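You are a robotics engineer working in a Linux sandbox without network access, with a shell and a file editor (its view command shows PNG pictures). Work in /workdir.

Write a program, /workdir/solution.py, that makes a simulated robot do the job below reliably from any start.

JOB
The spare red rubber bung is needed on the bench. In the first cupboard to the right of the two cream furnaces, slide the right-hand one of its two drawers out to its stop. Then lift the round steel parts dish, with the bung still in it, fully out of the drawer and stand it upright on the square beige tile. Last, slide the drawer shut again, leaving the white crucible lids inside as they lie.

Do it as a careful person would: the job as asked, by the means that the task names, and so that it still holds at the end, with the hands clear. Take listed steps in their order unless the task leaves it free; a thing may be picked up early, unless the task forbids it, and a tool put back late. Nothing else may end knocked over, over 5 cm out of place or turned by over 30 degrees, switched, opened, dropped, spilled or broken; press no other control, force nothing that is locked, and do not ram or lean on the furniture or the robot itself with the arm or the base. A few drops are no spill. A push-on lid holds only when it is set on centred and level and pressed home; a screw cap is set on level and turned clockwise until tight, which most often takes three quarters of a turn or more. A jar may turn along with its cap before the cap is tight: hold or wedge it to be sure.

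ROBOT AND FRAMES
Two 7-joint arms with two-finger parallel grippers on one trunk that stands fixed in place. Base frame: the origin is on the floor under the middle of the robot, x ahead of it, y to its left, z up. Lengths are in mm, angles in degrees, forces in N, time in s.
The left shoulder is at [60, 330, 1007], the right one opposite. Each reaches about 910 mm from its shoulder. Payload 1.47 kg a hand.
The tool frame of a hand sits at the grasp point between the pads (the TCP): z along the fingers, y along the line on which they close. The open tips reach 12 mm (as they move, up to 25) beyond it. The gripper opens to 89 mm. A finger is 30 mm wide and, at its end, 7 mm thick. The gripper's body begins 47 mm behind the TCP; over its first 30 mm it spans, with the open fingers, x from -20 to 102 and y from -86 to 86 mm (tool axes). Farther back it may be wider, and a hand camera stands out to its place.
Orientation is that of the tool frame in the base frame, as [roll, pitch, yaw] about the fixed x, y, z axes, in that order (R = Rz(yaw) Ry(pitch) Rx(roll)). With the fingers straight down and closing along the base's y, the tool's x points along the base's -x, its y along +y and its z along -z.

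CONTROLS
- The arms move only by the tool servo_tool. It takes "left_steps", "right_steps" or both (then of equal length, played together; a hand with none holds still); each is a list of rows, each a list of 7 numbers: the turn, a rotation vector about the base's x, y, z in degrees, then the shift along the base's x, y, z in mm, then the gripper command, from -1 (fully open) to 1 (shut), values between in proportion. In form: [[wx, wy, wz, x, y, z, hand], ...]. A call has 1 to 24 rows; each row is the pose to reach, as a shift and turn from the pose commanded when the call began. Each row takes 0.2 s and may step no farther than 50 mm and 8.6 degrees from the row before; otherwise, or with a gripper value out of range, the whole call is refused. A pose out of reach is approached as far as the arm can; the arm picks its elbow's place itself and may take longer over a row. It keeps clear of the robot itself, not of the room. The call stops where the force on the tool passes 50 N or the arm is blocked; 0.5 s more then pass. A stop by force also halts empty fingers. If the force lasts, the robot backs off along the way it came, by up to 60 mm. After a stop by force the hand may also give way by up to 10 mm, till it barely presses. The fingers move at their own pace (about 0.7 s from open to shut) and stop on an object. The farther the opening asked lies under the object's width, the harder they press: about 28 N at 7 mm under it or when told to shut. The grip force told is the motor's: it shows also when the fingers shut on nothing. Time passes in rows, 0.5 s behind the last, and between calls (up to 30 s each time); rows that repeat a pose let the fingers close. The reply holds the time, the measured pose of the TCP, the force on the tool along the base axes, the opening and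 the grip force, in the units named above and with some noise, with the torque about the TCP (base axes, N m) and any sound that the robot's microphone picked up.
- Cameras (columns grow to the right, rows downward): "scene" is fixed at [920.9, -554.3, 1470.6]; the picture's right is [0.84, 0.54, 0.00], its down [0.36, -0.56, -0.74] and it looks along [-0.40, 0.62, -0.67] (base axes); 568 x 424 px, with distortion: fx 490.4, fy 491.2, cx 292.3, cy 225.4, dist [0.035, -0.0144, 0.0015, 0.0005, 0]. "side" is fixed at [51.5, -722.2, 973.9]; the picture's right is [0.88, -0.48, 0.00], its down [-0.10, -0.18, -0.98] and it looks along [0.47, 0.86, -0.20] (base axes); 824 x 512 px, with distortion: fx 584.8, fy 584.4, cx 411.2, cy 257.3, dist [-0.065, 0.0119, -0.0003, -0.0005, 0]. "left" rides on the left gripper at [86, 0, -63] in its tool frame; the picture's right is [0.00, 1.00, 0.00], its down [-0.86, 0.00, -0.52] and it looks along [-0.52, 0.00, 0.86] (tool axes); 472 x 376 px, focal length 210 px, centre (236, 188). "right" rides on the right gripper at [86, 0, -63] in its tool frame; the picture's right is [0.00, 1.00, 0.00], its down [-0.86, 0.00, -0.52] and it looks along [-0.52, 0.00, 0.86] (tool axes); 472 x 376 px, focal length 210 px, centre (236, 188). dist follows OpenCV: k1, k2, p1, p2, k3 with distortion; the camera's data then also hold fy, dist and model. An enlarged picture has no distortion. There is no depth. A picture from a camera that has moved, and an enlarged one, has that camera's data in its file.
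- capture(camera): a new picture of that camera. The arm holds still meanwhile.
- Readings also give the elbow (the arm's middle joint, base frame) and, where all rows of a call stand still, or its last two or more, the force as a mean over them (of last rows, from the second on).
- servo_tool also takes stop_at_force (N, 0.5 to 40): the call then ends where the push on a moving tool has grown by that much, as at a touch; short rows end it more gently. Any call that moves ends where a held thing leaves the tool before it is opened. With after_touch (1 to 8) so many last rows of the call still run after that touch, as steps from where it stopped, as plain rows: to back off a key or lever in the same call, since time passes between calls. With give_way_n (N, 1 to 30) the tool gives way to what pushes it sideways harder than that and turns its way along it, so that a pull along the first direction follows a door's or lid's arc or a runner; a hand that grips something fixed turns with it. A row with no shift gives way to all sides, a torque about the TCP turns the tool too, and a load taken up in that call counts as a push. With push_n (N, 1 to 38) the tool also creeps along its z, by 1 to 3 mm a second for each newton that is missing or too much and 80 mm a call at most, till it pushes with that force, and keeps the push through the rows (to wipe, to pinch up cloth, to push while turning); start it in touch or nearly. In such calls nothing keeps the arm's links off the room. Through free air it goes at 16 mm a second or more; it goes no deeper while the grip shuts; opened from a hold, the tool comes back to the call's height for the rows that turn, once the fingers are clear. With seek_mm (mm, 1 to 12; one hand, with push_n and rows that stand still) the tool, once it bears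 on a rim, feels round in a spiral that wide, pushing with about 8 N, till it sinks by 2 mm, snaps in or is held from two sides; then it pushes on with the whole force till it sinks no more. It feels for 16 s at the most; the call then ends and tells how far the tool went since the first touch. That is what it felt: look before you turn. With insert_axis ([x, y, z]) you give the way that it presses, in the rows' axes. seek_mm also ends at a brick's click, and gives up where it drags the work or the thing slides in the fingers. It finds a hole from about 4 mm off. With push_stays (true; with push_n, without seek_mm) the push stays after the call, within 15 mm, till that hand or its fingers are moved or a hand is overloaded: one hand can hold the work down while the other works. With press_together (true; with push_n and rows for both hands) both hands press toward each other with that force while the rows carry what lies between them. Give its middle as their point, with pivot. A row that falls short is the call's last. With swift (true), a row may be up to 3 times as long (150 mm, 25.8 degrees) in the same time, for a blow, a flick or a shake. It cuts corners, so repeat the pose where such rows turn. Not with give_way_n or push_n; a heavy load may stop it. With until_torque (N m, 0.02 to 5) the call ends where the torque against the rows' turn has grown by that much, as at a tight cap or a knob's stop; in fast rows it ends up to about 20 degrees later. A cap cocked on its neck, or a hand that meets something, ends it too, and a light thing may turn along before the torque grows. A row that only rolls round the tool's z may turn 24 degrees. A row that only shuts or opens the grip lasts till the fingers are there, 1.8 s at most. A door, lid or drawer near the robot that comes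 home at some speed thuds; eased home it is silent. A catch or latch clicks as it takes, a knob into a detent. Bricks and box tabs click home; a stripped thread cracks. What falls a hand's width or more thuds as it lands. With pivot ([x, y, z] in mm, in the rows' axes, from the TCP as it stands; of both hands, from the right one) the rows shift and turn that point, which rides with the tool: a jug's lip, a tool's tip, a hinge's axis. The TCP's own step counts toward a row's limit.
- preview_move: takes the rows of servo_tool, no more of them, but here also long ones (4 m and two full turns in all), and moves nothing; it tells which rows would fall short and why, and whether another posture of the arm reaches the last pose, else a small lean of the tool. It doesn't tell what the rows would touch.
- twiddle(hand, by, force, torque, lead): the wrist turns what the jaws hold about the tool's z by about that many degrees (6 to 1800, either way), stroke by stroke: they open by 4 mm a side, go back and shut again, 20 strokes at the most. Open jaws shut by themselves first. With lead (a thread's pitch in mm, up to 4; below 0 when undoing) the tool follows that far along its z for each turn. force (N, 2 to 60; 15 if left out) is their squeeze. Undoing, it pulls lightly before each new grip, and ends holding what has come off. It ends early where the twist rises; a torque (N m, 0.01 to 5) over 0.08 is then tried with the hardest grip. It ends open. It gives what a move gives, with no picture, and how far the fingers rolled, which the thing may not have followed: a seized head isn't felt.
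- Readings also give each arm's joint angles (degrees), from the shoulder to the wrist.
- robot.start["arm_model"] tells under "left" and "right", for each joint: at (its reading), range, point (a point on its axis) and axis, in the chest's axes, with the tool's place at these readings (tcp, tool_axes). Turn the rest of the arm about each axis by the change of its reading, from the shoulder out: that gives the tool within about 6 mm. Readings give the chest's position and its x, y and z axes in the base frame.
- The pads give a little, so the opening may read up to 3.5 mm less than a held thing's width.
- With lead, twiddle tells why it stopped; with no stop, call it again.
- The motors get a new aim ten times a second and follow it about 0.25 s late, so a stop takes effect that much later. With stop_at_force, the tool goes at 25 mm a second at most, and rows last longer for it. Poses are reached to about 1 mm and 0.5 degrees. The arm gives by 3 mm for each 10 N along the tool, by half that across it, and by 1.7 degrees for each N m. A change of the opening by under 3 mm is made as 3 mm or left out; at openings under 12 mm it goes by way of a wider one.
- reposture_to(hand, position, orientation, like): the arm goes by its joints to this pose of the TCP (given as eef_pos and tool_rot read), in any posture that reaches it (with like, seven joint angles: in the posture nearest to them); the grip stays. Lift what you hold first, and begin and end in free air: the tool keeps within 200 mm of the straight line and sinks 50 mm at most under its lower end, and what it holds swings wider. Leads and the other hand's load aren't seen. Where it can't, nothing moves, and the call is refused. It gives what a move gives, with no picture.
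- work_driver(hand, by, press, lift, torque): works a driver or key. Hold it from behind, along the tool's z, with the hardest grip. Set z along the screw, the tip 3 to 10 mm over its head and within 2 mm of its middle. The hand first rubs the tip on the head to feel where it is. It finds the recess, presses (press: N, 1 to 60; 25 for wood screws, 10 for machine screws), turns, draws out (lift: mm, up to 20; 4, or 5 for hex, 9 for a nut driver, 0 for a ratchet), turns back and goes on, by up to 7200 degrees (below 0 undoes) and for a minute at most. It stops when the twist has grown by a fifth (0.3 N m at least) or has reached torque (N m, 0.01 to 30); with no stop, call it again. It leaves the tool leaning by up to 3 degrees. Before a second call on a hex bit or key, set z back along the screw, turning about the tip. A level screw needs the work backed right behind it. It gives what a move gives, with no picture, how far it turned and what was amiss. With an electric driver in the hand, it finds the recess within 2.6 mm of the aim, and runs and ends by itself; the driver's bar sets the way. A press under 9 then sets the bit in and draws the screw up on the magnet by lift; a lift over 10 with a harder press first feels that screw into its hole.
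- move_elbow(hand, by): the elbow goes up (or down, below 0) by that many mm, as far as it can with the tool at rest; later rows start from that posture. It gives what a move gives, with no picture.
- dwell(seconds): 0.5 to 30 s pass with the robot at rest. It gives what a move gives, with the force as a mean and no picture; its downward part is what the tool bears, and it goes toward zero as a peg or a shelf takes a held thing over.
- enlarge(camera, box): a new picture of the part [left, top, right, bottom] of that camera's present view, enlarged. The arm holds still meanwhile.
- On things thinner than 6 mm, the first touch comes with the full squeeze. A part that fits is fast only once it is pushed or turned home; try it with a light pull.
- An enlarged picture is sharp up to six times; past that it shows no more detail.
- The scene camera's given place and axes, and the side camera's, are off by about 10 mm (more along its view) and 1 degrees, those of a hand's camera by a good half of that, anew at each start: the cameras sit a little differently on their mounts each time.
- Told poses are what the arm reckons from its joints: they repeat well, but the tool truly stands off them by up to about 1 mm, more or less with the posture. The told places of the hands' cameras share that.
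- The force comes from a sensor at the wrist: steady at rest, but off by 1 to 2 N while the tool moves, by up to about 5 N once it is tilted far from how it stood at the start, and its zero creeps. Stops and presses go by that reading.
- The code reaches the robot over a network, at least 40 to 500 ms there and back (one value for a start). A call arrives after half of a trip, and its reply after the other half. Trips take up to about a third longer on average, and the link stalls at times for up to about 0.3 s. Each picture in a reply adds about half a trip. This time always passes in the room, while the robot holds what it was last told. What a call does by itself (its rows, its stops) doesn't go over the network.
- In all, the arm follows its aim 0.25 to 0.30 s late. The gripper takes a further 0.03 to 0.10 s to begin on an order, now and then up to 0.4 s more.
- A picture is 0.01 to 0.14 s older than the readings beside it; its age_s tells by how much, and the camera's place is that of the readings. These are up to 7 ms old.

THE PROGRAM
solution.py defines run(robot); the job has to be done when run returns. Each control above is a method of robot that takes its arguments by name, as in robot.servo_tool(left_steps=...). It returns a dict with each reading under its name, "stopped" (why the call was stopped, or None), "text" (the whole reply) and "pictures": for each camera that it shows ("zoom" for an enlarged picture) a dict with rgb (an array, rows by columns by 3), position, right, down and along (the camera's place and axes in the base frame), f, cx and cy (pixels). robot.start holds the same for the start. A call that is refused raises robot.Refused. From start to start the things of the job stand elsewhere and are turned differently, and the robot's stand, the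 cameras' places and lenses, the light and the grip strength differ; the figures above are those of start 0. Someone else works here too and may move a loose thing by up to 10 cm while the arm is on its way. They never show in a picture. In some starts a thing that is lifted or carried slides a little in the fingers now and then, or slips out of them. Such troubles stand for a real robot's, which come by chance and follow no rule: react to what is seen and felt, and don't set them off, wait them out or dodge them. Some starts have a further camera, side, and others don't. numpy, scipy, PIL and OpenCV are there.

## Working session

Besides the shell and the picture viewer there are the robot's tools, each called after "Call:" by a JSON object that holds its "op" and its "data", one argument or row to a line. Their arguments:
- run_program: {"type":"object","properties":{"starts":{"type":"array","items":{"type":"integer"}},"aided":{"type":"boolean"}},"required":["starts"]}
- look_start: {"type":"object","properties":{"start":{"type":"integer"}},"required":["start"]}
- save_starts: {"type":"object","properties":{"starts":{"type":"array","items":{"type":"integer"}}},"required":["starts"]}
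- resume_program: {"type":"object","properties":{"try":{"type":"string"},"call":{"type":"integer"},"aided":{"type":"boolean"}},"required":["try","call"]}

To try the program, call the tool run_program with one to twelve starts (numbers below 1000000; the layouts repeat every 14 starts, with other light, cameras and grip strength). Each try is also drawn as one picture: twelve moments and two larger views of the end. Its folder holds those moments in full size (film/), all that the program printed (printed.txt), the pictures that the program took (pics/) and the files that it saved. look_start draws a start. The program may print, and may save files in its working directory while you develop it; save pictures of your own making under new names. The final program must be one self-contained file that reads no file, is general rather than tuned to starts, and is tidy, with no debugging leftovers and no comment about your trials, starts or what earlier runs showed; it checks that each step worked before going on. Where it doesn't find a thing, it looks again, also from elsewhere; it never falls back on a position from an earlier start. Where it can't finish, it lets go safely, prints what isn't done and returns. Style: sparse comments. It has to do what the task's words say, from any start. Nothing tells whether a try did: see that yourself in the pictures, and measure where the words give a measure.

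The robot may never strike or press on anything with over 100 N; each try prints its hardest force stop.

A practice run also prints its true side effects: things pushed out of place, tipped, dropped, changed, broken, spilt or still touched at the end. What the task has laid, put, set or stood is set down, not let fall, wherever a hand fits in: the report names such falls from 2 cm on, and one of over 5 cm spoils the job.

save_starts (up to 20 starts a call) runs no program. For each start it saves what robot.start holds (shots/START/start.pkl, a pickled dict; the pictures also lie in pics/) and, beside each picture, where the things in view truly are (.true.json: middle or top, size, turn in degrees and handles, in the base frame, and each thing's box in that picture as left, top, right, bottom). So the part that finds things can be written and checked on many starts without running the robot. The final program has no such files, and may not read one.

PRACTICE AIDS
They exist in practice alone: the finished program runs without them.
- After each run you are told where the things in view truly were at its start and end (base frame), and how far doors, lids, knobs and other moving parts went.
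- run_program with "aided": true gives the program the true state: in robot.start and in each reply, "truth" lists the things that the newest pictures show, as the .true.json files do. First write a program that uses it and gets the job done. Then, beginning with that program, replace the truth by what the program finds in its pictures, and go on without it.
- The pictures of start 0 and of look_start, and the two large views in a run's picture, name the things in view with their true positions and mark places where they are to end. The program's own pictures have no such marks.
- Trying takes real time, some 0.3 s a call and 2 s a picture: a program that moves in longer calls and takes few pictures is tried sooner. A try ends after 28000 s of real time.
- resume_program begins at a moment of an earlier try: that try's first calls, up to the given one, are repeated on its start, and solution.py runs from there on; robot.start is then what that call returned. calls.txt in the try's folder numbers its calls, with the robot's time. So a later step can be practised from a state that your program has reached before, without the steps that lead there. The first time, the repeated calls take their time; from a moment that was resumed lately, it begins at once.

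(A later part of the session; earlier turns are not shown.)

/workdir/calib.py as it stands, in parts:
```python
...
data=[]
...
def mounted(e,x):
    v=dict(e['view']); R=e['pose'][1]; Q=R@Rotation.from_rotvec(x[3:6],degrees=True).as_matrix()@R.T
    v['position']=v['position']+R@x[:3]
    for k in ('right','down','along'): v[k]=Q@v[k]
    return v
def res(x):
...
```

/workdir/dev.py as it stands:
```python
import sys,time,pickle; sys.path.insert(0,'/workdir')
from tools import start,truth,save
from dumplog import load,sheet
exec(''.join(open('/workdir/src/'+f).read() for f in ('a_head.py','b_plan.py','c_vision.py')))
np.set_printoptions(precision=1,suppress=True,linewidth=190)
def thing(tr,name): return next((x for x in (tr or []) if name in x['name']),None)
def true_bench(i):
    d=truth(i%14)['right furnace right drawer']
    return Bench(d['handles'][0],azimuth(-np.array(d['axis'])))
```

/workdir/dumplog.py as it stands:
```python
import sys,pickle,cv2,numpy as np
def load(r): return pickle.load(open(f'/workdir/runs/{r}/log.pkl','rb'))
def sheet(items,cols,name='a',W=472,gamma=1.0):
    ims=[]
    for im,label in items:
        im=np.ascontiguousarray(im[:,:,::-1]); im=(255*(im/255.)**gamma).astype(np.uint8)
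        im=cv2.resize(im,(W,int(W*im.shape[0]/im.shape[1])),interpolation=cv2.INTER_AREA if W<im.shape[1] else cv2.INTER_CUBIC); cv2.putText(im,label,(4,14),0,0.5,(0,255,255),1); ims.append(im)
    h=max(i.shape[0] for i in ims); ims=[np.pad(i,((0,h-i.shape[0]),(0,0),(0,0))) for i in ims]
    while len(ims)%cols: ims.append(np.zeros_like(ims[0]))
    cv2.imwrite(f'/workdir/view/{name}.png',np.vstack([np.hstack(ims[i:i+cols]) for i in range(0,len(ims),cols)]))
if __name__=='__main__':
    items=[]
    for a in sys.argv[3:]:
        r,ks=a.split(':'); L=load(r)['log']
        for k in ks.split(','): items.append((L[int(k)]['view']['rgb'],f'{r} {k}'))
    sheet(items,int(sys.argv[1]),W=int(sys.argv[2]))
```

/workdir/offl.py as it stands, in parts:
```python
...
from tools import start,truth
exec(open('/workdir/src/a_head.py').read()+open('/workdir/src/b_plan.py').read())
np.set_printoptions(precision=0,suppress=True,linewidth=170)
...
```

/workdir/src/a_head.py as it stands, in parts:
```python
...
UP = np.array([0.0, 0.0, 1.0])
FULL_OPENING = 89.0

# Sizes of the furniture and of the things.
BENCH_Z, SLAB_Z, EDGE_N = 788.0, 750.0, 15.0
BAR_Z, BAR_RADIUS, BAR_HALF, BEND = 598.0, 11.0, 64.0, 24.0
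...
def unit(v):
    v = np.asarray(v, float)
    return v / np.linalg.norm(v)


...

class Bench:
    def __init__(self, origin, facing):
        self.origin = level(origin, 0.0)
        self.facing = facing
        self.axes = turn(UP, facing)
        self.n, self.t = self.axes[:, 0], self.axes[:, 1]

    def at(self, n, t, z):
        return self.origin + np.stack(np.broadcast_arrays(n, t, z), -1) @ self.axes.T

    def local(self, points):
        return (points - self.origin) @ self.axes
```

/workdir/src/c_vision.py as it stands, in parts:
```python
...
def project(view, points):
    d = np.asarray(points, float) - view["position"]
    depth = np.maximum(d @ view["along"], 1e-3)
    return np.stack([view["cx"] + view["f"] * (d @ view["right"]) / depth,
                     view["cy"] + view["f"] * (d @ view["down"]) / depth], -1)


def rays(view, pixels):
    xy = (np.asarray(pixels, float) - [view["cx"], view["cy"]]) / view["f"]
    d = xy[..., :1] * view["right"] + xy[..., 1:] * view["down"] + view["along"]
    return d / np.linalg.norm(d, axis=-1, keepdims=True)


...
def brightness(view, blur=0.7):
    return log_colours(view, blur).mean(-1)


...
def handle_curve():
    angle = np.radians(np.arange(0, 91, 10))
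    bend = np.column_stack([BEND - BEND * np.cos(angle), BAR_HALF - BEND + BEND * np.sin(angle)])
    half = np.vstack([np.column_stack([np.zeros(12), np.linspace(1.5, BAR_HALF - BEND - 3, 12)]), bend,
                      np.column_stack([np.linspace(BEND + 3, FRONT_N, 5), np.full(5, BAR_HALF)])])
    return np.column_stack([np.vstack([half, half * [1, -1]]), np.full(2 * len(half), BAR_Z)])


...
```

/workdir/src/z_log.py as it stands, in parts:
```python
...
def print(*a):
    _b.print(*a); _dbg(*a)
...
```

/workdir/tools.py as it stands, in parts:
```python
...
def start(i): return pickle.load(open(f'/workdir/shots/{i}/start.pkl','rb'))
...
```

View /workdir/view/a.png

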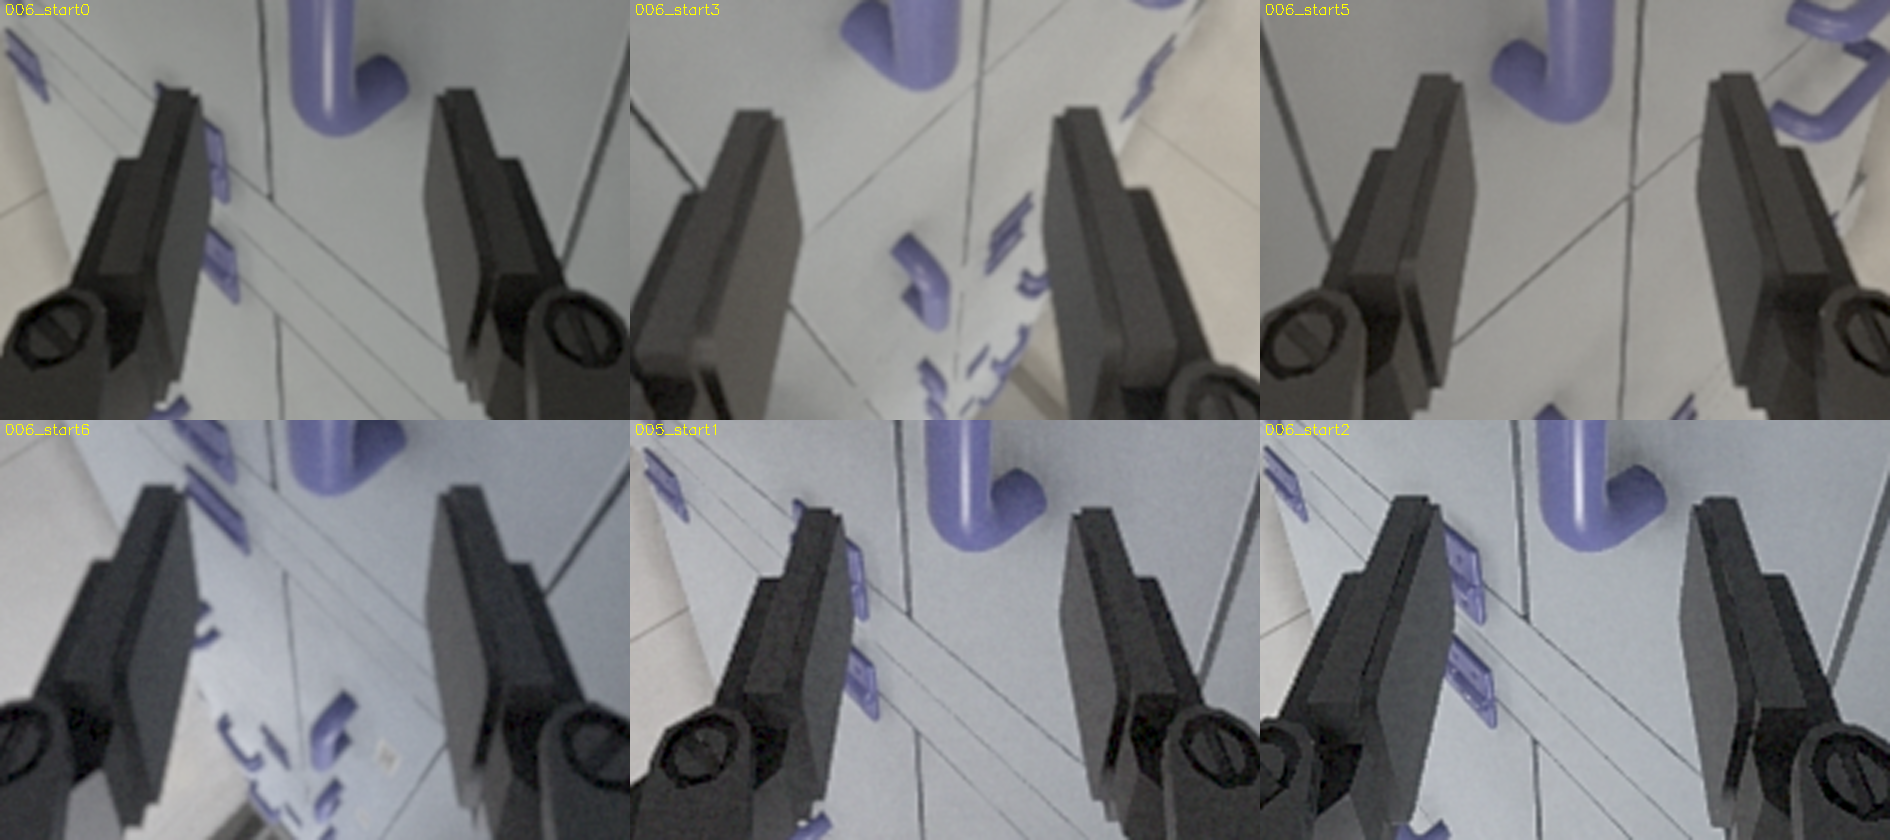

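```bash
cd /workdir && cat > /tmp/c2.py <<'E'
import sys; sys.path.insert(0,'/workdir')
from calib import *
import dev
f=least_squares(res,np.r_[24,64,11,0,0,np.zeros(6*len(data))],loss='soft_l1',f_scale=0.7)
x=f.x; res(x); curve=dev.handle_curve()+[x[4],0,x[3]]; items=[]
for k,(r,tb,obs) in enumerate(data[:4]):
    c=x[5+6*k:11+6*k]
    for e,H,px in obs[:2]:
        v=mounted(e,c); s=rays(v,px); P=Bench(H,tb.facing).at(*curve.T); d=P-v['position']; depth=s@d.T
        gap=np.sqrt(np.maximum((d*d).sum(1)-depth**2,0)); rr=((gap-x[2])/depth).min(1)*v['f']
        im=cv2.resize(v['rgb'][50:300,130:330],None,fx=3,fy=3,interpolation=cv2.INTER_CUBIC)
        for p,q in zip(px,rr): cv2.circle(im,tuple(((p-[130,50]+0.5)*3).astype(int).tolist()),2,(0,255,0) if abs(q)<0.8 else (255,0,0) if q>0 else (255,255,0),-1)
        for p in project(v,P): cv2.circle(im,tuple(((p-[130,50]+0.5)*3).astype(int).tolist()),1,(255,255,255),-1)
        items.append((im,r))
sheet(items,4,W=480)
E
python3 /tmp/c2.py
```

```text
(no output)
```

View /workdir/view/a.png

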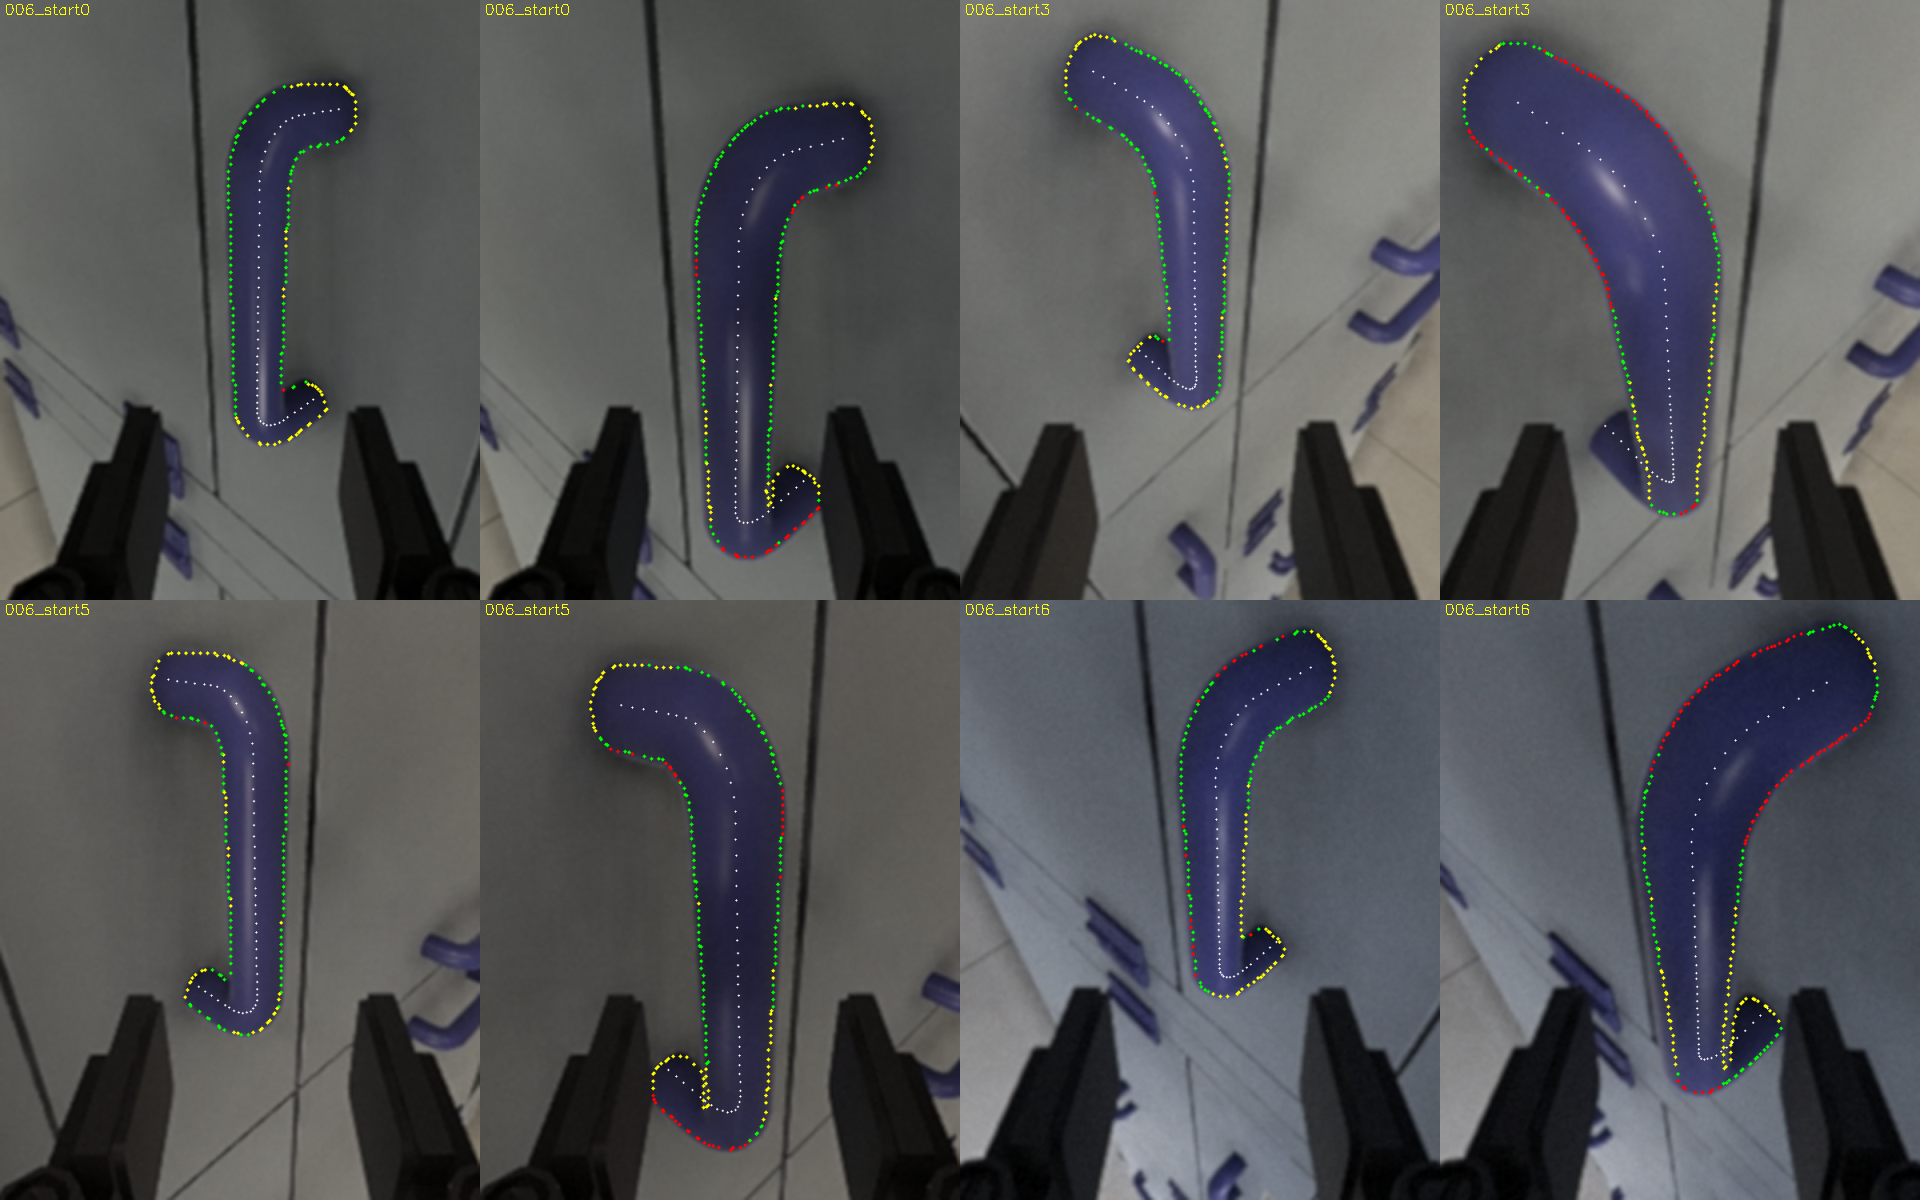

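```bash
cd /workdir && cat > /tmp/c3.py <<'E'
import sys; sys.path.insert(0,'/workdir')
from calib import *
import dev
np.set_printoptions(precision=2)
def res2(x,c,obs,tb,free=None):
    dev.BEND,dev.BAR_HALF,rad,dz,dn,bias=x; out=[]
    curve=dev.handle_curve()+[dn,0,dz]
    for j,(e,H,px) in enumerate(obs):
        v=mounted(e,c); s=rays(v,px); d=Bench(H,tb.facing).at(*curve.T)-v['position']; depth=s@d.T
        gap=np.sqrt(np.maximum((d*d).sum(1)-depth**2,0)); ed=((gap-rad)/depth); k=ed.argmin(1)
        out.append((ed.min(1)*v['f']+bias)*W[id(e)])
    return np.concatenate(out+[c[3:]/0.3])
W={}
for r,tb,obs in data:
    for e,H,px in obs:
        W[id(e)]=1.0
for r,tb,obs in data:
    for sel in ([0,1],[0,1,-1]):
        o=[obs[k] for k in sel]
        f=least_squares(lambda y:res2([y[0],y[1],y[2],0,0,y[3]],y[4:],o,tb),np.r_[24,64,11,0.5,np.zeros(6)],loss='soft_l1',f_scale=0.5,diff_step=None,x_scale=[3,1,.3,.2,1,1,1,.2,.2,.2],max_nfev=300)
        print(r,f.x,np.percentile(abs(f.fun),[50,75,95]),f.nfev)
E
python3 /tmp/c3.py; python3 - <<'E'
import sys; sys.path.insert(0,'/workdir')
from dev import *
L=load('006_start0')['log']
for k in (2,3,12,13,14):
    e=L[k]; print(e['pose'][0], (e['view']['position']-e['pose'][0])@e['pose'][1], thing(e['truth'],'right drawer'), e['view'].keys())
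E
```

```text
006_start0 [ 19.91  73.54  12.96   2.73  16.45  -1.85 -16.46  -0.54  -0.55   0.07] [0.41 0.74 2.66] 26
006_start0 [ 19.48  71.46  12.68   2.77  14.86  -1.48 -12.47  -0.29  -1.21  -0.14] [0.59 1.2  2.45] 25
006_start3 [19.47 76.7  14.07  4.06 13.73  5.44 -6.   -0.17 -1.72 -0.61] [0.39 0.78 2.45] 25
006_start3 [19.82 76.21 14.07  3.82 13.89  5.67 -6.55 -0.01 -1.9  -0.71] [0.39 0.76 2.54] 24
006_start5 [ 20.74  74.61  13.16   2.96  11.62  -1.02 -11.75   0.07  -1.29   0.2 ] [0.39 0.77 3.12] 35
006_start5 [19.66 72.41 13.03  3.24 10.38 -0.73 -8.03 -0.01 -2.04  0.62] [0.61 1.34 2.98] 39
006_start6 [ 18.21  77.77  14.     4.     9.76   0.37 -18.17  -0.51  -0.43   0.42] [0.69 1.3  3.19] 36
006_start6 [ 19.17  73.96  13.64   3.     6.54   1.23 -18.47  -0.02  -0.58   0.18] [0.57 1.12 3.6 ] 30
005_start1 [ 19.3   74.48  13.52   2.85  17.37  -3.06 -20.02  -0.12  -0.74   0.4 ] [0.41 0.78 2.43] 27
005_start1 [ 20.58  71.77  13.55   3.23  12.77  -3.89 -17.52  -0.65  -0.23   0.49] [0.63 1.16 2.03] 32
006_start2 [19.05 70.98 11.93  1.8   3.96  0.79 -4.52 -0.2  -0.55  0.31] [0.43 0.83 2.4 ] 16
006_start2 [19.94 72.39 12.71  2.34  7.51  0.99 -7.35 -0.05 -1.31  0.11] [0.5  1.02 2.67] 16
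006_start12 [20.41 75.03 13.58  3.28  8.35 -1.73 -8.12 -0.71 -1.05  0.06] [0.44 0.82 3.53] 16
006_start12 [21.09 77.1  14.02  3.61 11.14 -1.56 -9.89 -0.65 -1.23  0.1 ] [0.4  0.69 3.75] 34
[599.4 -17.4 669.1] [ 87.9  -0.1 -63.2] {'name': 'right furnace right drawer', 'centre': [785.0, 169.0, 576.0], 'handles': [[649.0, 33.0, 598.0]], 'moves': 'slides', 'axis': [-0.71, -0.71, 0.0], 'now': 0.0, 'shut_open': [0.0, 360.0]} dict_keys(['position', 'right', 'down', 'along', 'f', 'cx', 'cy', 'age_s', 'rgb'])
[626.3  11.6 629. ] [ 86.7   0.2 -64.6] {'name': 'right furnace right drawer', 'centre': [785.0, 169.0, 576.0], 'handles': [[649.0, 33.0, 598.0]], 'moves': 'slides', 'axis': [-0.71, -0.71, 0.0], 'now': 0.0, 'shut_open': [0.0, 360.0]} dict_keys(['position', 'right', 'down', 'along', 'f', 'cx', 'cy', 'age_s', 'rgb'])
[ 486.3 -129.6  668.6] [ 86.7   0.6 -65. ] {'name': 'right furnace right drawer', 'centre': [674.0, 58.0, 576.0], 'handles': [[538.0, -78.0, 598.0]], 'moves': 'slides', 'axis': [-0.71, -0.71, 0.0], 'now': 156.9, 'shut_open': [0.0, 360.0]} dict_keys(['position', 'right', 'down', 'along', 'f', 'cx', 'cy', 'age_s', 'rgb'])
[ 515.7 -101.2  629.5] [ 86.2   0.2 -64.2] {'name': 'right furnace right drawer', 'centre': [674.0, 58.0, 576.0], 'handles': [[538.0, -78.0, 598.0]], 'moves': 'slides', 'axis': [-0.71, -0.71, 0.0], 'now': 156.9, 'shut_open': [0.0, 360.0]} dict_keys(['position', 'right', 'down', 'along', 'f', 'cx', 'cy', 'age_s', 'rgb'])
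[602.9 -12.7 668.6] [ 86.8   0.4 -64.5] {'name': 'right furnace right drawer', 'centre': [785.0, 169.0, 576.0], 'handles': [[649.0, 33.0, 598.0]], 'moves': 'slides', 'axis': [-0.71, -0.71, 0.0], 'now': -0.0, 'shut_open': [0.0, 360.0]} dict_keys(['position', 'right', 'down', 'along', 'f', 'cx', 'cy', 'age_s', 'rgb'])
```

```bash
cd /workdir && python3 - <<'E'
s=open('/workdir/src/c_vision.py').read()
s+='''

def finger_edges(width):
    """Points along the outline of both fingertips as the hand's camera sees it (tool frame)."""
    tip = fingertip(width)
    corners = np.array([[15, 7, -16], [15, 7, 0], [15, 2, 0], [14, 0, -0.5], [-14, 0, -0.5], [-14, 0, -30]])
    pieces = [np.linspace(corners[k], corners[k + 1], 14)[1:-1] for k in (0, 1, 3, 4)]
    right = np.array(pieces) + [0, width / 2, tip]
    return np.concatenate([right, right[:, ::-1] * [1, -1, 1]])


def find_lens_shift(view, width):
    """How far a hand's camera sits off its told place (tool frame), from the fingertips."""
    light = brightness(view)
    own = dict(view, position=LENS, right=LENS_AXES[0], down=LENS_AXES[1], along=LENS_AXES[2])
    edges = finger_edges(width)
    run = np.gradient(project(own, edges), axis=1)
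    outward = (run[..., ::-1] * [-1, 1] / np.linalg.norm(run, axis=-1, keepdims=True)).reshape(-1, 2)
    toward = unit(edges[[1, 5]].mean((0, 1)) - LENS)
    axes = np.array([LENS_AXES[0], np.cross(toward, LENS_AXES[0]), toward])
    best = np.zeros(3)
    for span, step, reach in (((14, 14, 30), (1, 1, 3), 1.8), ((1.5, 1.5, 5), (0.15, 0.15, 0.4), 1.0)):
        grid = np.stack(np.meshgrid(*(np.arange(-a, a + 0.01, b) for a, b in zip(span, step))), -1)
        shifts = best + grid.reshape(-1, 3) @ axes
        uv = project(own, edges.reshape(-1, 3) - shifts[:, None])
        outer, inner = (ndimage.map_coordinates(light, (uv + k * outward).T[::-1], order=1) for k in (reach, -reach))
        contrast = np.tanh((outer - inner) / 0.8)
        best = shifts[contrast.mean(0).argmax()]
    return best, contrast.mean(0).max()
'''
open('/workdir/src/c_vision.py','w').write(s)
s=open('/workdir/src/a_head.py').read()
s=s.replace("FULL_OPENING = 89.0\n","""FULL_OPENING = 89.0
LENS = np.array([86.0, 0.0, -63.0])
LENS_AXES = np.array([[0.0, 1.0, 0.0], [-0.857, 0.0, -0.515], [-0.515, 0.0, 0.857]])
""")
s=s.replace("class Bench:",'''def fingertip(width):
    """How far the fingers reach beyond the TCP at this opening."""
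    return 25 - 13 * (width / FULL_OPENING) ** 2.5


class Bench:''')
open('/workdir/src/a_head.py','w').write(s)
E
cat > /tmp/c4.py <<'E'
import sys; sys.path.insert(0,'/workdir')
from dev import *
np.set_printoptions(precision=3)
s=start(0); v=s['pictures']['left']; R=Rotation.from_euler('xyz',s['left_tool_rot'],degrees=True).as_matrix()
print([v[k]@R for k in ('right','down','along')],(v['position']-s['left_eef_pos'])@R)
np.set_printoptions(precision=1)
items=[]
for r in ['006_start0','006_start3','006_start5','006_start6','005_start1','006_start2','006_start12']:
    L=load(r)['log']; first=True
    for e in L:
        if 'bar' not in e['who'][0]: continue
        t0=time.time(); sh,sc=find_lens_shift(e['view'],e['width']); print(r,e['width'],sh,'%.2f %.2fs'%(sc,time.time()-t0))
        if first:
            own=dict(e['view'], position=LENS+sh, right=LENS_AXES[0], down=LENS_AXES[1], along=LENS_AXES[2])
            im=cv2.resize(e['view']['rgb'][190:330,150:320],None,fx=4,fy=4,interpolation=cv2.INTER_CUBIC)
            for p in project(own,finger_edges(e['width']).reshape(-1,3)): cv2.circle(im,tuple(((p-[150,190]+0.5)*4).astype(int).tolist()),1,(255,0,0),-1)
            items.append((im,r)); first=False
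sheet(items[:6],3,W=660,gamma=0.6)
E
python3 /tmp/c4.py
```

```text
[array([-0.001,  1.   ,  0.001]), array([-0.856,  0.   , -0.517]), array([-0.517, -0.001,  0.856])] [ 86.5   0.7 -64.4]
006_start0 42.4 [ 1.8  0.3 -2.7] 0.70 0.39s
006_start0 42.4 [ 1.8  0.3 -2.7] 0.72 0.32s
006_start0 41.6 [ 1.   0.3 -1.7] 0.63 0.31s
006_start0 42.0 [ 1.8  0.3 -2.7] 0.64 0.33s
006_start0 42.0 [ 1.3  0.3 -2. ] 0.69 0.30s
006_start3 42.5 [-4.9  4.8 10.7] 0.69 0.31s
006_start3 42.5 [-4.9  4.8 10.7] 0.70 0.33s
006_start3 42.0 [-4.9  4.8 10.7] 0.65 0.34s
006_start3 42.0 [-4.9  4.8 10.7] 0.67 0.30s
006_start3 42.0 [-5.5  4.7 11.3] 0.67 0.32s
006_start5 41.7 [-5.1 -1.3  2. ] 0.68 0.29s
006_start5 41.7 [-5.1 -1.3  2. ] 0.68 0.29s
006_start5 41.7 [-5.3 -1.2  2.1] 0.70 0.31s
006_start5 42.0 [-4.9 -1.2  1.7] 0.69 0.31s
006_start5 42.0 [-5.3 -1.3  2.1] 0.67 0.29s
006_start6 41.6 [-7.6  1.3  3.4] 0.70 0.34s
006_start6 41.6 [-7.8  1.3  3.7] 0.66 0.31s
006_start6 41.9 [-7.7  1.3  2.8] 0.53 0.30s
006_start6 41.9 [-7.7  1.3  2.8] 0.54 0.36s
006_start6 41.9 [-8.2  1.3  3.6] 0.60 0.31s
005_start1 41.5 [ 1.8 -1.5 -2.7] 0.74 0.30s
005_start1 41.5 [ 1.8 -1.5 -2.7] 0.74 0.30s
005_start1 41.5 [ 1.  -1.3 -1.7] 0.70 0.27s
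005_start1 41.5 [ 1.3 -1.3 -2. ] 0.69 0.28s
005_start1 41.9 [ 1.3 -1.3 -2. ] 0.75 0.29s
006_start2 41.6 [-6.5  2.3  4.5] 0.76 0.28s
006_start2 41.6 [-6.5  2.3  4.5] 0.75 0.29s
006_start2 42.0 [-6.5  2.3  4.5] 0.70 0.29s
006_start2 41.6 [-7.   2.3  5.1] 0.71 0.38s
006_start2 42.0 [-7.   2.4  5.1] 0.75 0.28s
006_start12 42.3 [-6.7  0.8  6.4] 0.63 0.31s
006_start12 42.3 [-6.7  0.8  6.4] 0.67 0.31s
```

View /workdir/view/a.png

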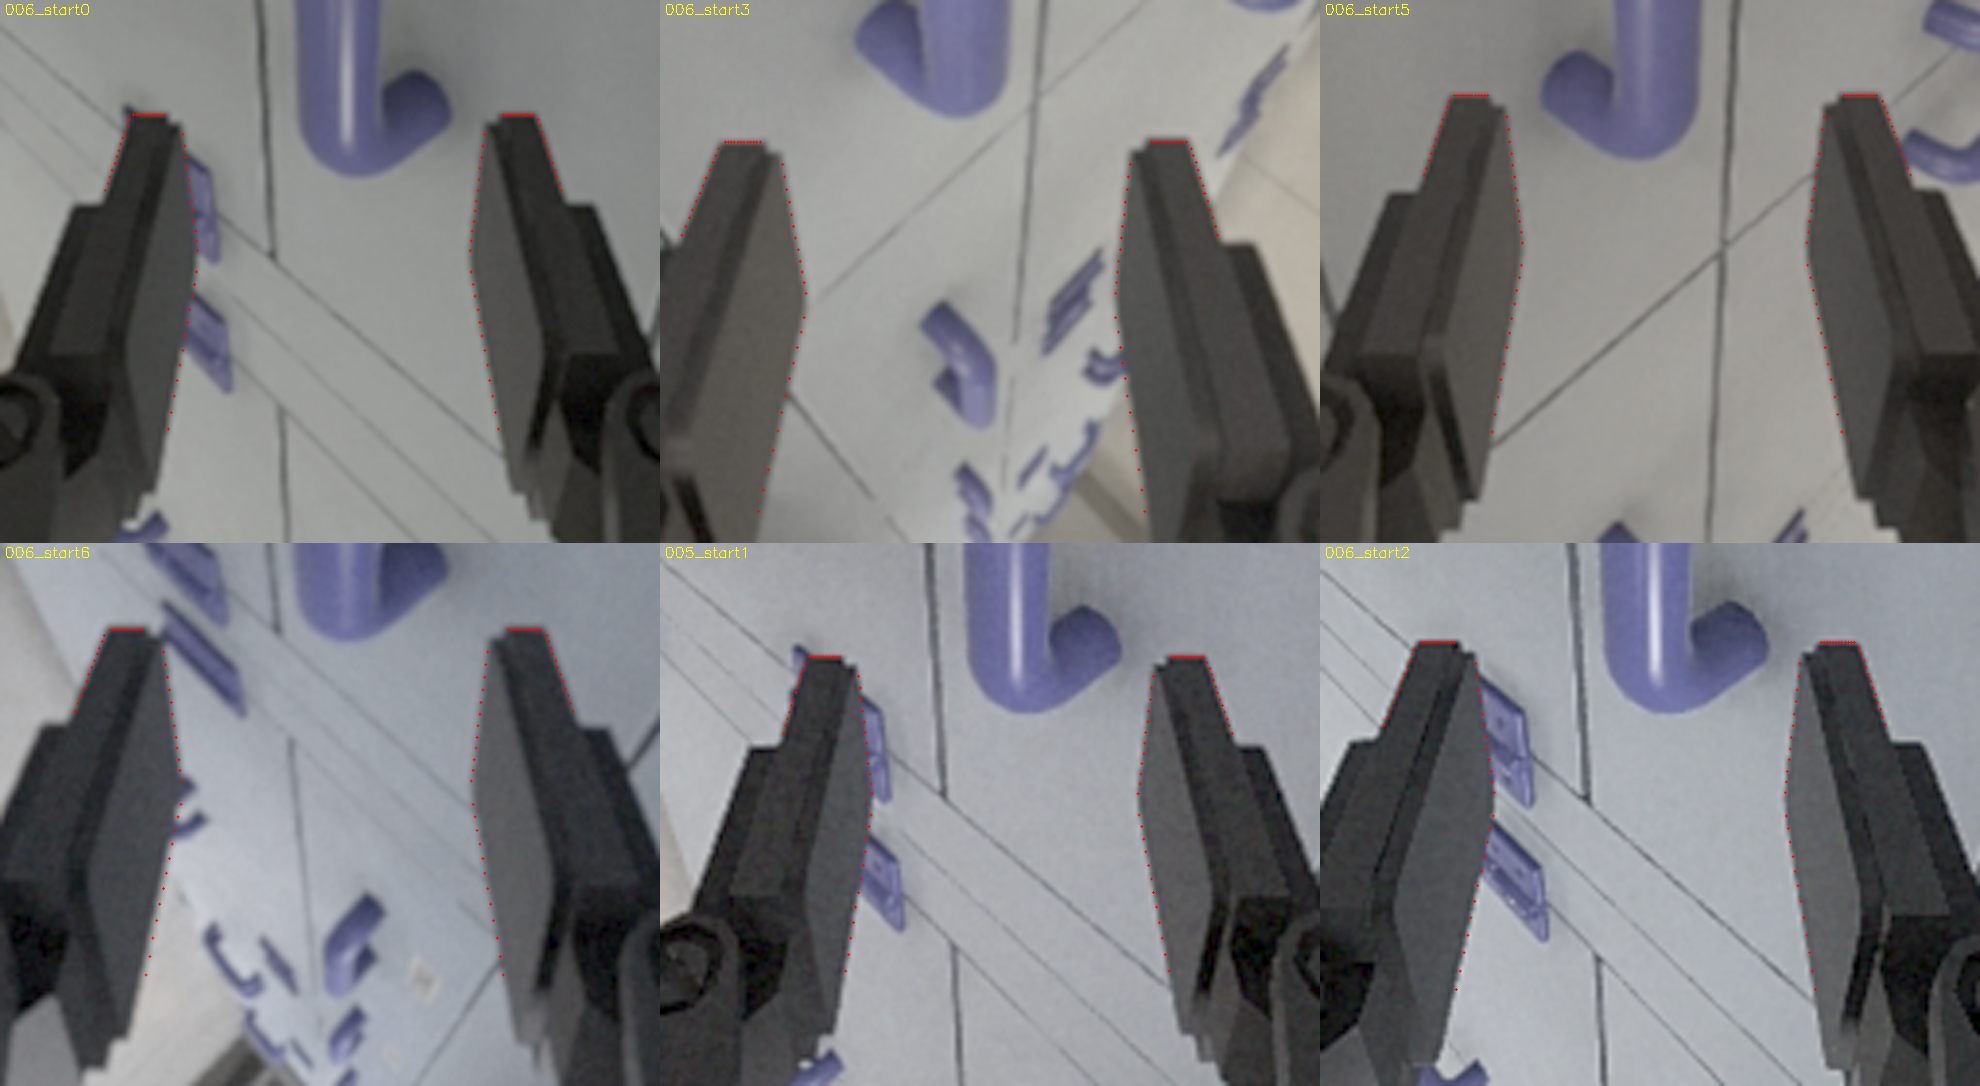

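```bash
cd /workdir && python3 dumplog.py 5 400 006_start0:4,5,7,9,11 006_start3:2,3,5,7,9 006_start5:5,6,8,10,12 006_start6:4,5,7,9,11 005_start1:4,5,7,9,11 006_start2:4,5,7,9,11
```

```text
(no output)
```

View /workdir/view/a.png

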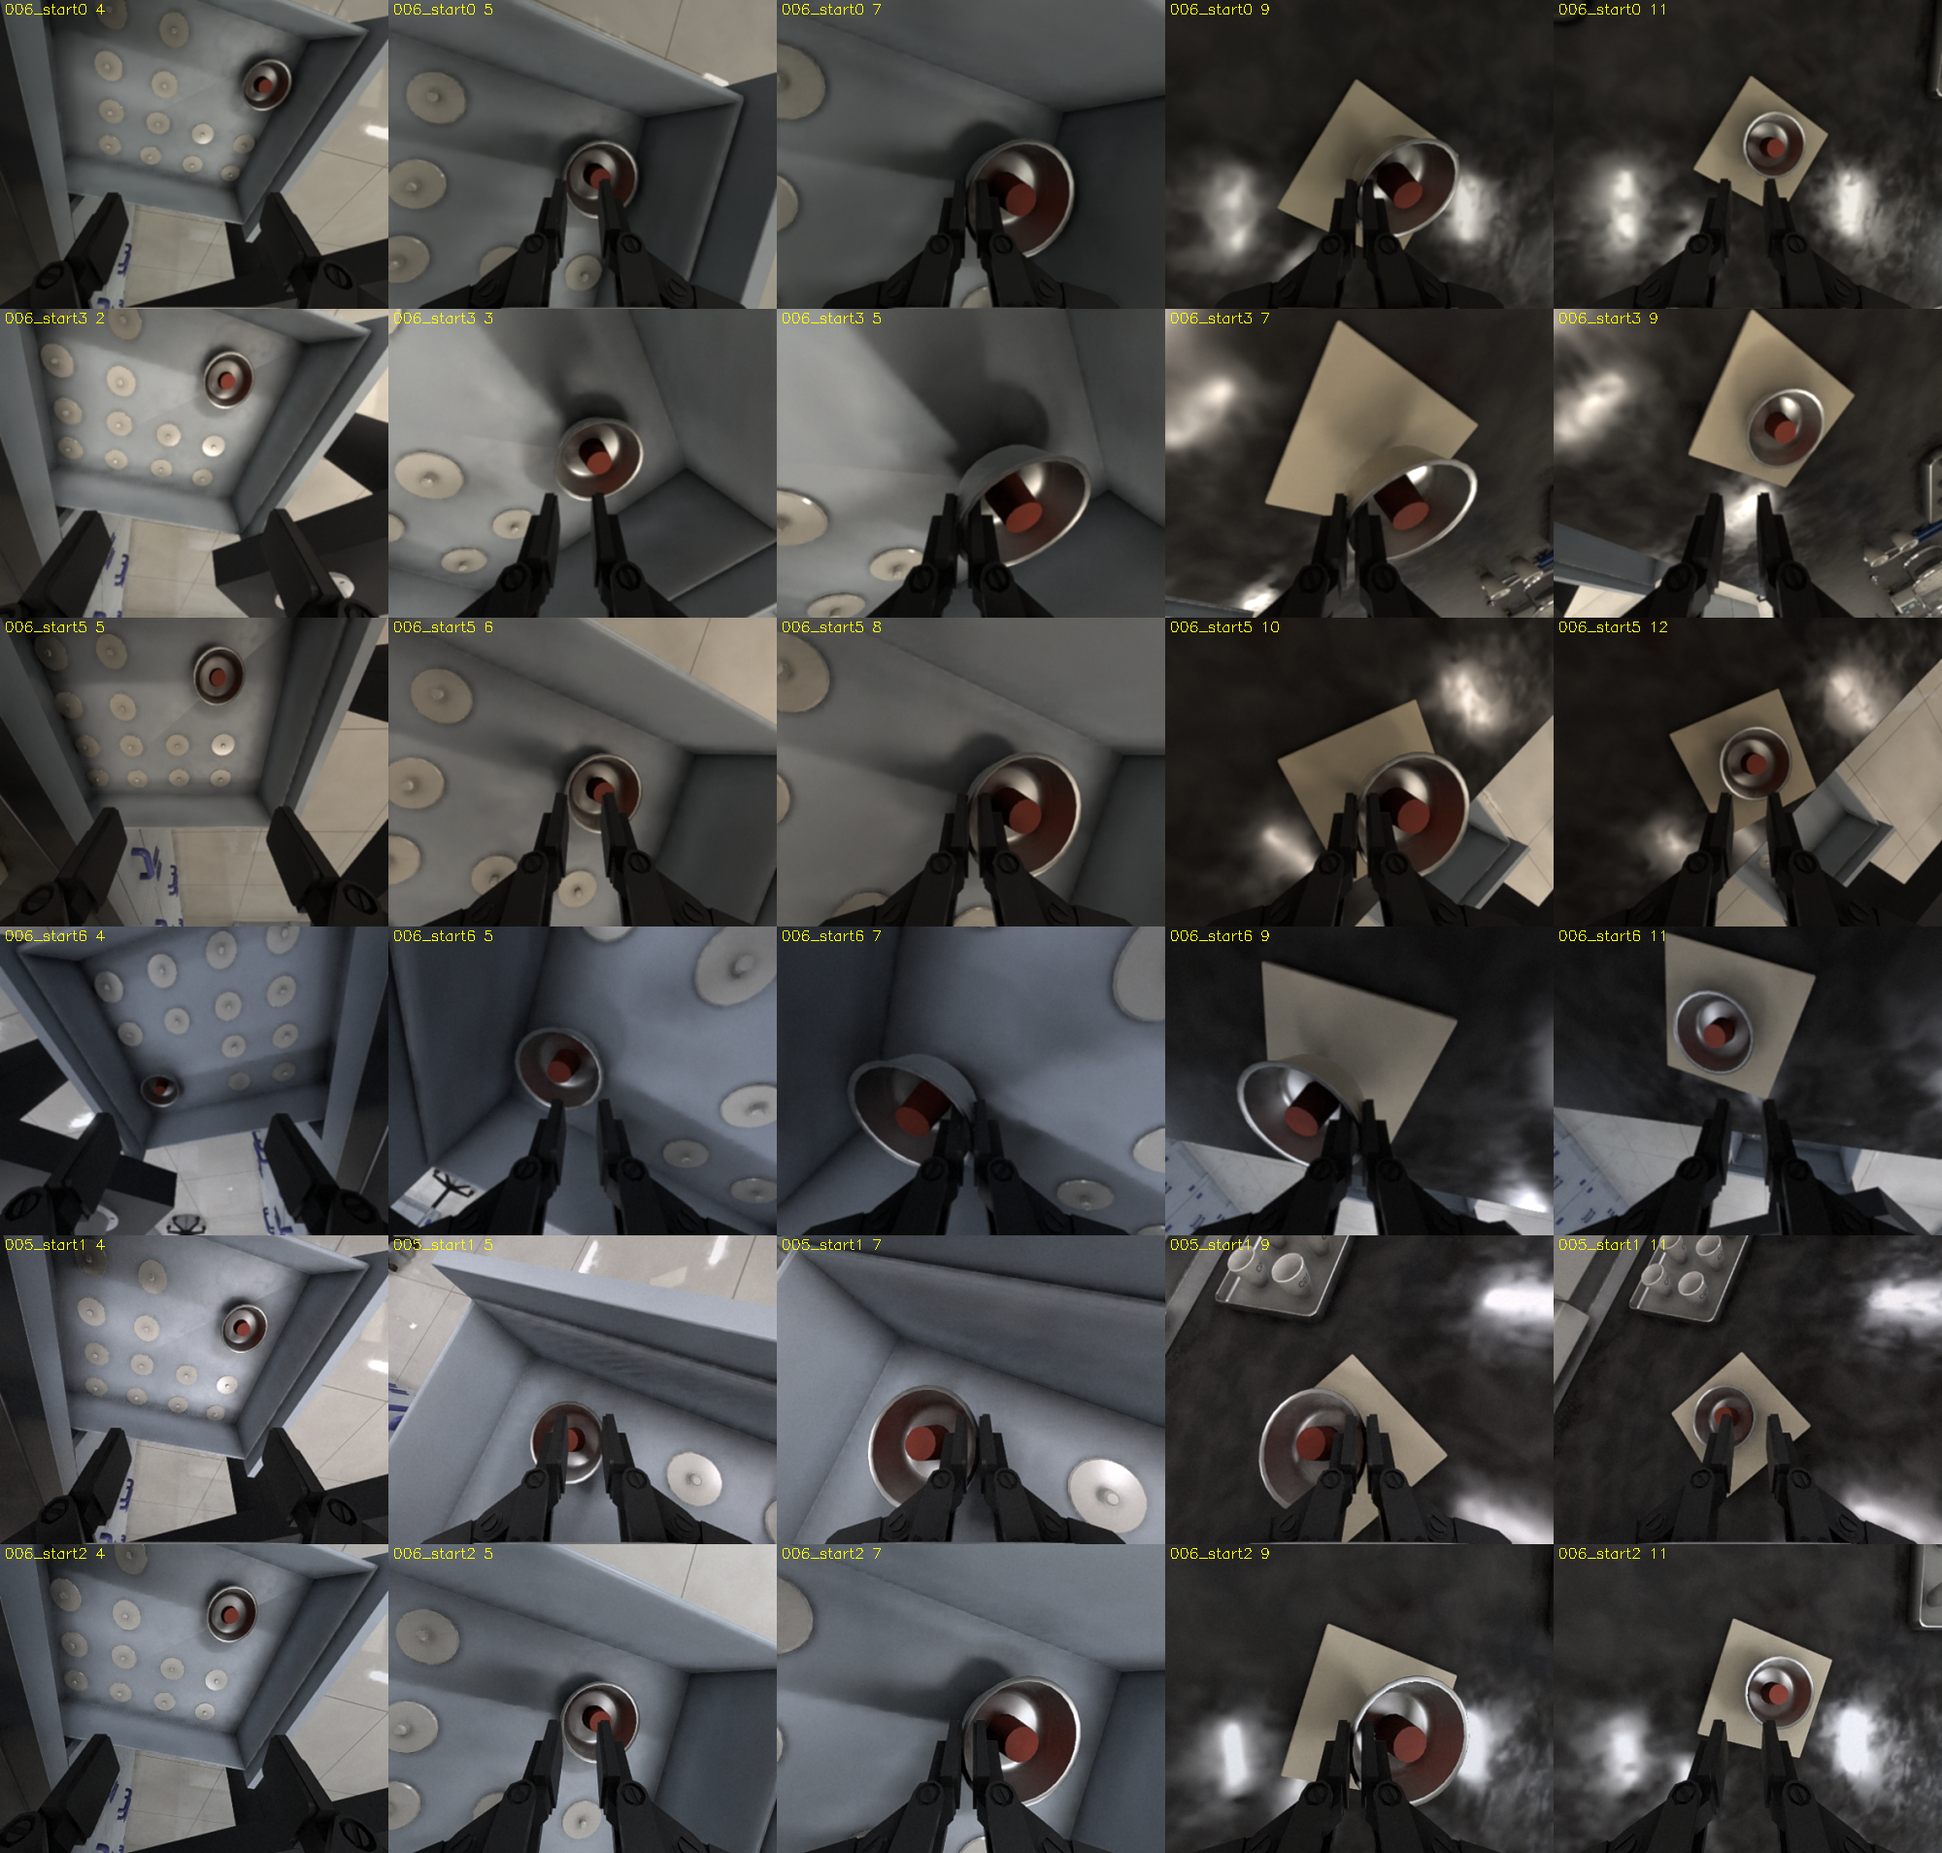

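```bash
cd /workdir && cat >> dev.py <<'E'
def calibrated(r):
    """log entries with 'v' = view with the fingertip calibration"""
    D=load(r); L=D['log']; sh={}
    for e in L:
        if 'bar' in e['who'][0] and e['hand'] not in sh: sh[e['hand']]=find_lens_shift(e['view'],e['width'])[0]
    for e in L:
        v=dict(e['view']); R=np.column_stack([v['right'],v['down'],v['along']])@LENS_AXES
        v['tool']=(v['position']-R@LENS,R); v['width']=e['width']
        v['position']=v['position']+R@sh.get(e['hand'],np.zeros(3)); e['v']=v
    return L
def ortho_rgb(v,c,half,step):
    g=np.arange(-half,half,step); P=np.asarray(c)+np.stack([*np.meshgrid(g,-g),np.zeros((len(g),)*2)],-1)
    uv=project(v,P).astype(np.float32); return cv2.remap(v['rgb'],uv[...,0],uv[...,1],cv2.INTER_CUBIC)
OLD=['006_start0','006_start3','006_start5','006_start6','005_start1','006_start2']
E
cat > /tmp/c5.py <<'E'
import sys; sys.path.insert(0,'/workdir')
from dev import *
items=[]
for r in OLD:
    L=calibrated(r); ks=[k for k,e in enumerate(L) if 'find_dish' in e['who'][0]]; last=[k for k,e in enumerate(L) if 'move_dish' in e['who'][0]][-1]
    for k in ks+[last]:
        e=L[k]; d=thing(e['truth'],'dish'); c=np.array(d['centre'])+[0,0,17]
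        im=ortho_rgb(e['v'],c,60,0.37); n=im.shape[0]/2
        for a in range(0,360,15): cv2.circle(im,(int(n+42/0.37*np.cos(np.radians(a))+.5),int(n+42/0.37*np.sin(np.radians(a))+.5)),1,(0,255,0),-1)
        cv2.circle(im,(int(n),int(n)),1,(0,255,0),-1)
        items.append((im,f'{r} {k}'))
    print(d,thing(e['truth'],'bung'))
sheet(items,6,W=325,gamma=0.7)
E
python3 /tmp/c5.py
```

```text
{'name': 'steel weighing dish', 'centre': [816.0, 421.0, 817.0], 'size': [83.0, 85.0, 34.0], 'yaw': 128.0, 'tilt': 0, 'foot_top_z': [800.0, 834.0]} {'name': 'rubber bung', 'centre': [816.0, 416.0, 817.0], 'size': [30.0, 30.0, 26.0], 'yaw': 132.0, 'tilt': 0, 'foot_top_z': [804.0, 830.0]}
{'name': 'steel weighing dish', 'centre': [614.0, 770.0, 817.0], 'size': [83.0, 85.0, 34.0], 'yaw': 130.0, 'tilt': 0, 'foot_top_z': [800.0, 834.0]} {'name': 'rubber bung', 'centre': [615.0, 769.0, 817.0], 'size': [30.0, 30.0, 26.0], 'yaw': 131.0, 'tilt': 0, 'foot_top_z': [804.0, 830.0]}
{'name': 'steel weighing dish', 'centre': [746.0, 56.0, 817.0], 'size': [83.0, 85.0, 34.0], 'yaw': 28.0, 'tilt': 0, 'foot_top_z': [800.0, 834.0]} {'name': 'rubber bung', 'centre': [745.0, 55.0, 817.0], 'size': [30.0, 30.0, 26.0], 'yaw': 27.0, 'tilt': 0, 'foot_top_z': [804.0, 830.0]}
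{'name': 'steel weighing dish', 'centre': [685.0, -546.0, 817.0], 'size': [83.0, 85.0, 34.0], 'yaw': -165.0, 'tilt': 0, 'foot_top_z': [800.0, 834.0]} {'name': 'rubber bung', 'centre': [686.0, -545.0, 817.0], 'size': [30.0, 30.0, 26.0], 'yaw': -165.0, 'tilt': 0, 'foot_top_z': [804.0, 830.0]}
{'name': 'steel weighing dish', 'centre': [937.0, 299.0, 817.0], 'size': [83.0, 85.0, 34.0], 'yaw': 135.0, 'tilt': 0, 'foot_top_z': [800.0, 834.0]} {'name': 'rubber bung', 'centre': [940.0, 298.0, 817.0], 'size': [30.0, 30.0, 26.0], 'yaw': 132.0, 'tilt': 0, 'foot_top_z': [804.0, 830.0]}
{'name': 'steel weighing dish', 'centre': [868.0, 371.0, 817.0], 'size': [83.0, 85.0, 34.0], 'yaw': 121.0, 'tilt': 0, 'foot_top_z': [800.0, 834.0]} {'name': 'rubber bung', 'centre': [868.0, 370.0, 817.0], 'size': [30.0, 30.0, 26.0], 'yaw': 120.0, 'tilt': 0, 'foot_top_z': [804.0, 830.0]}
```

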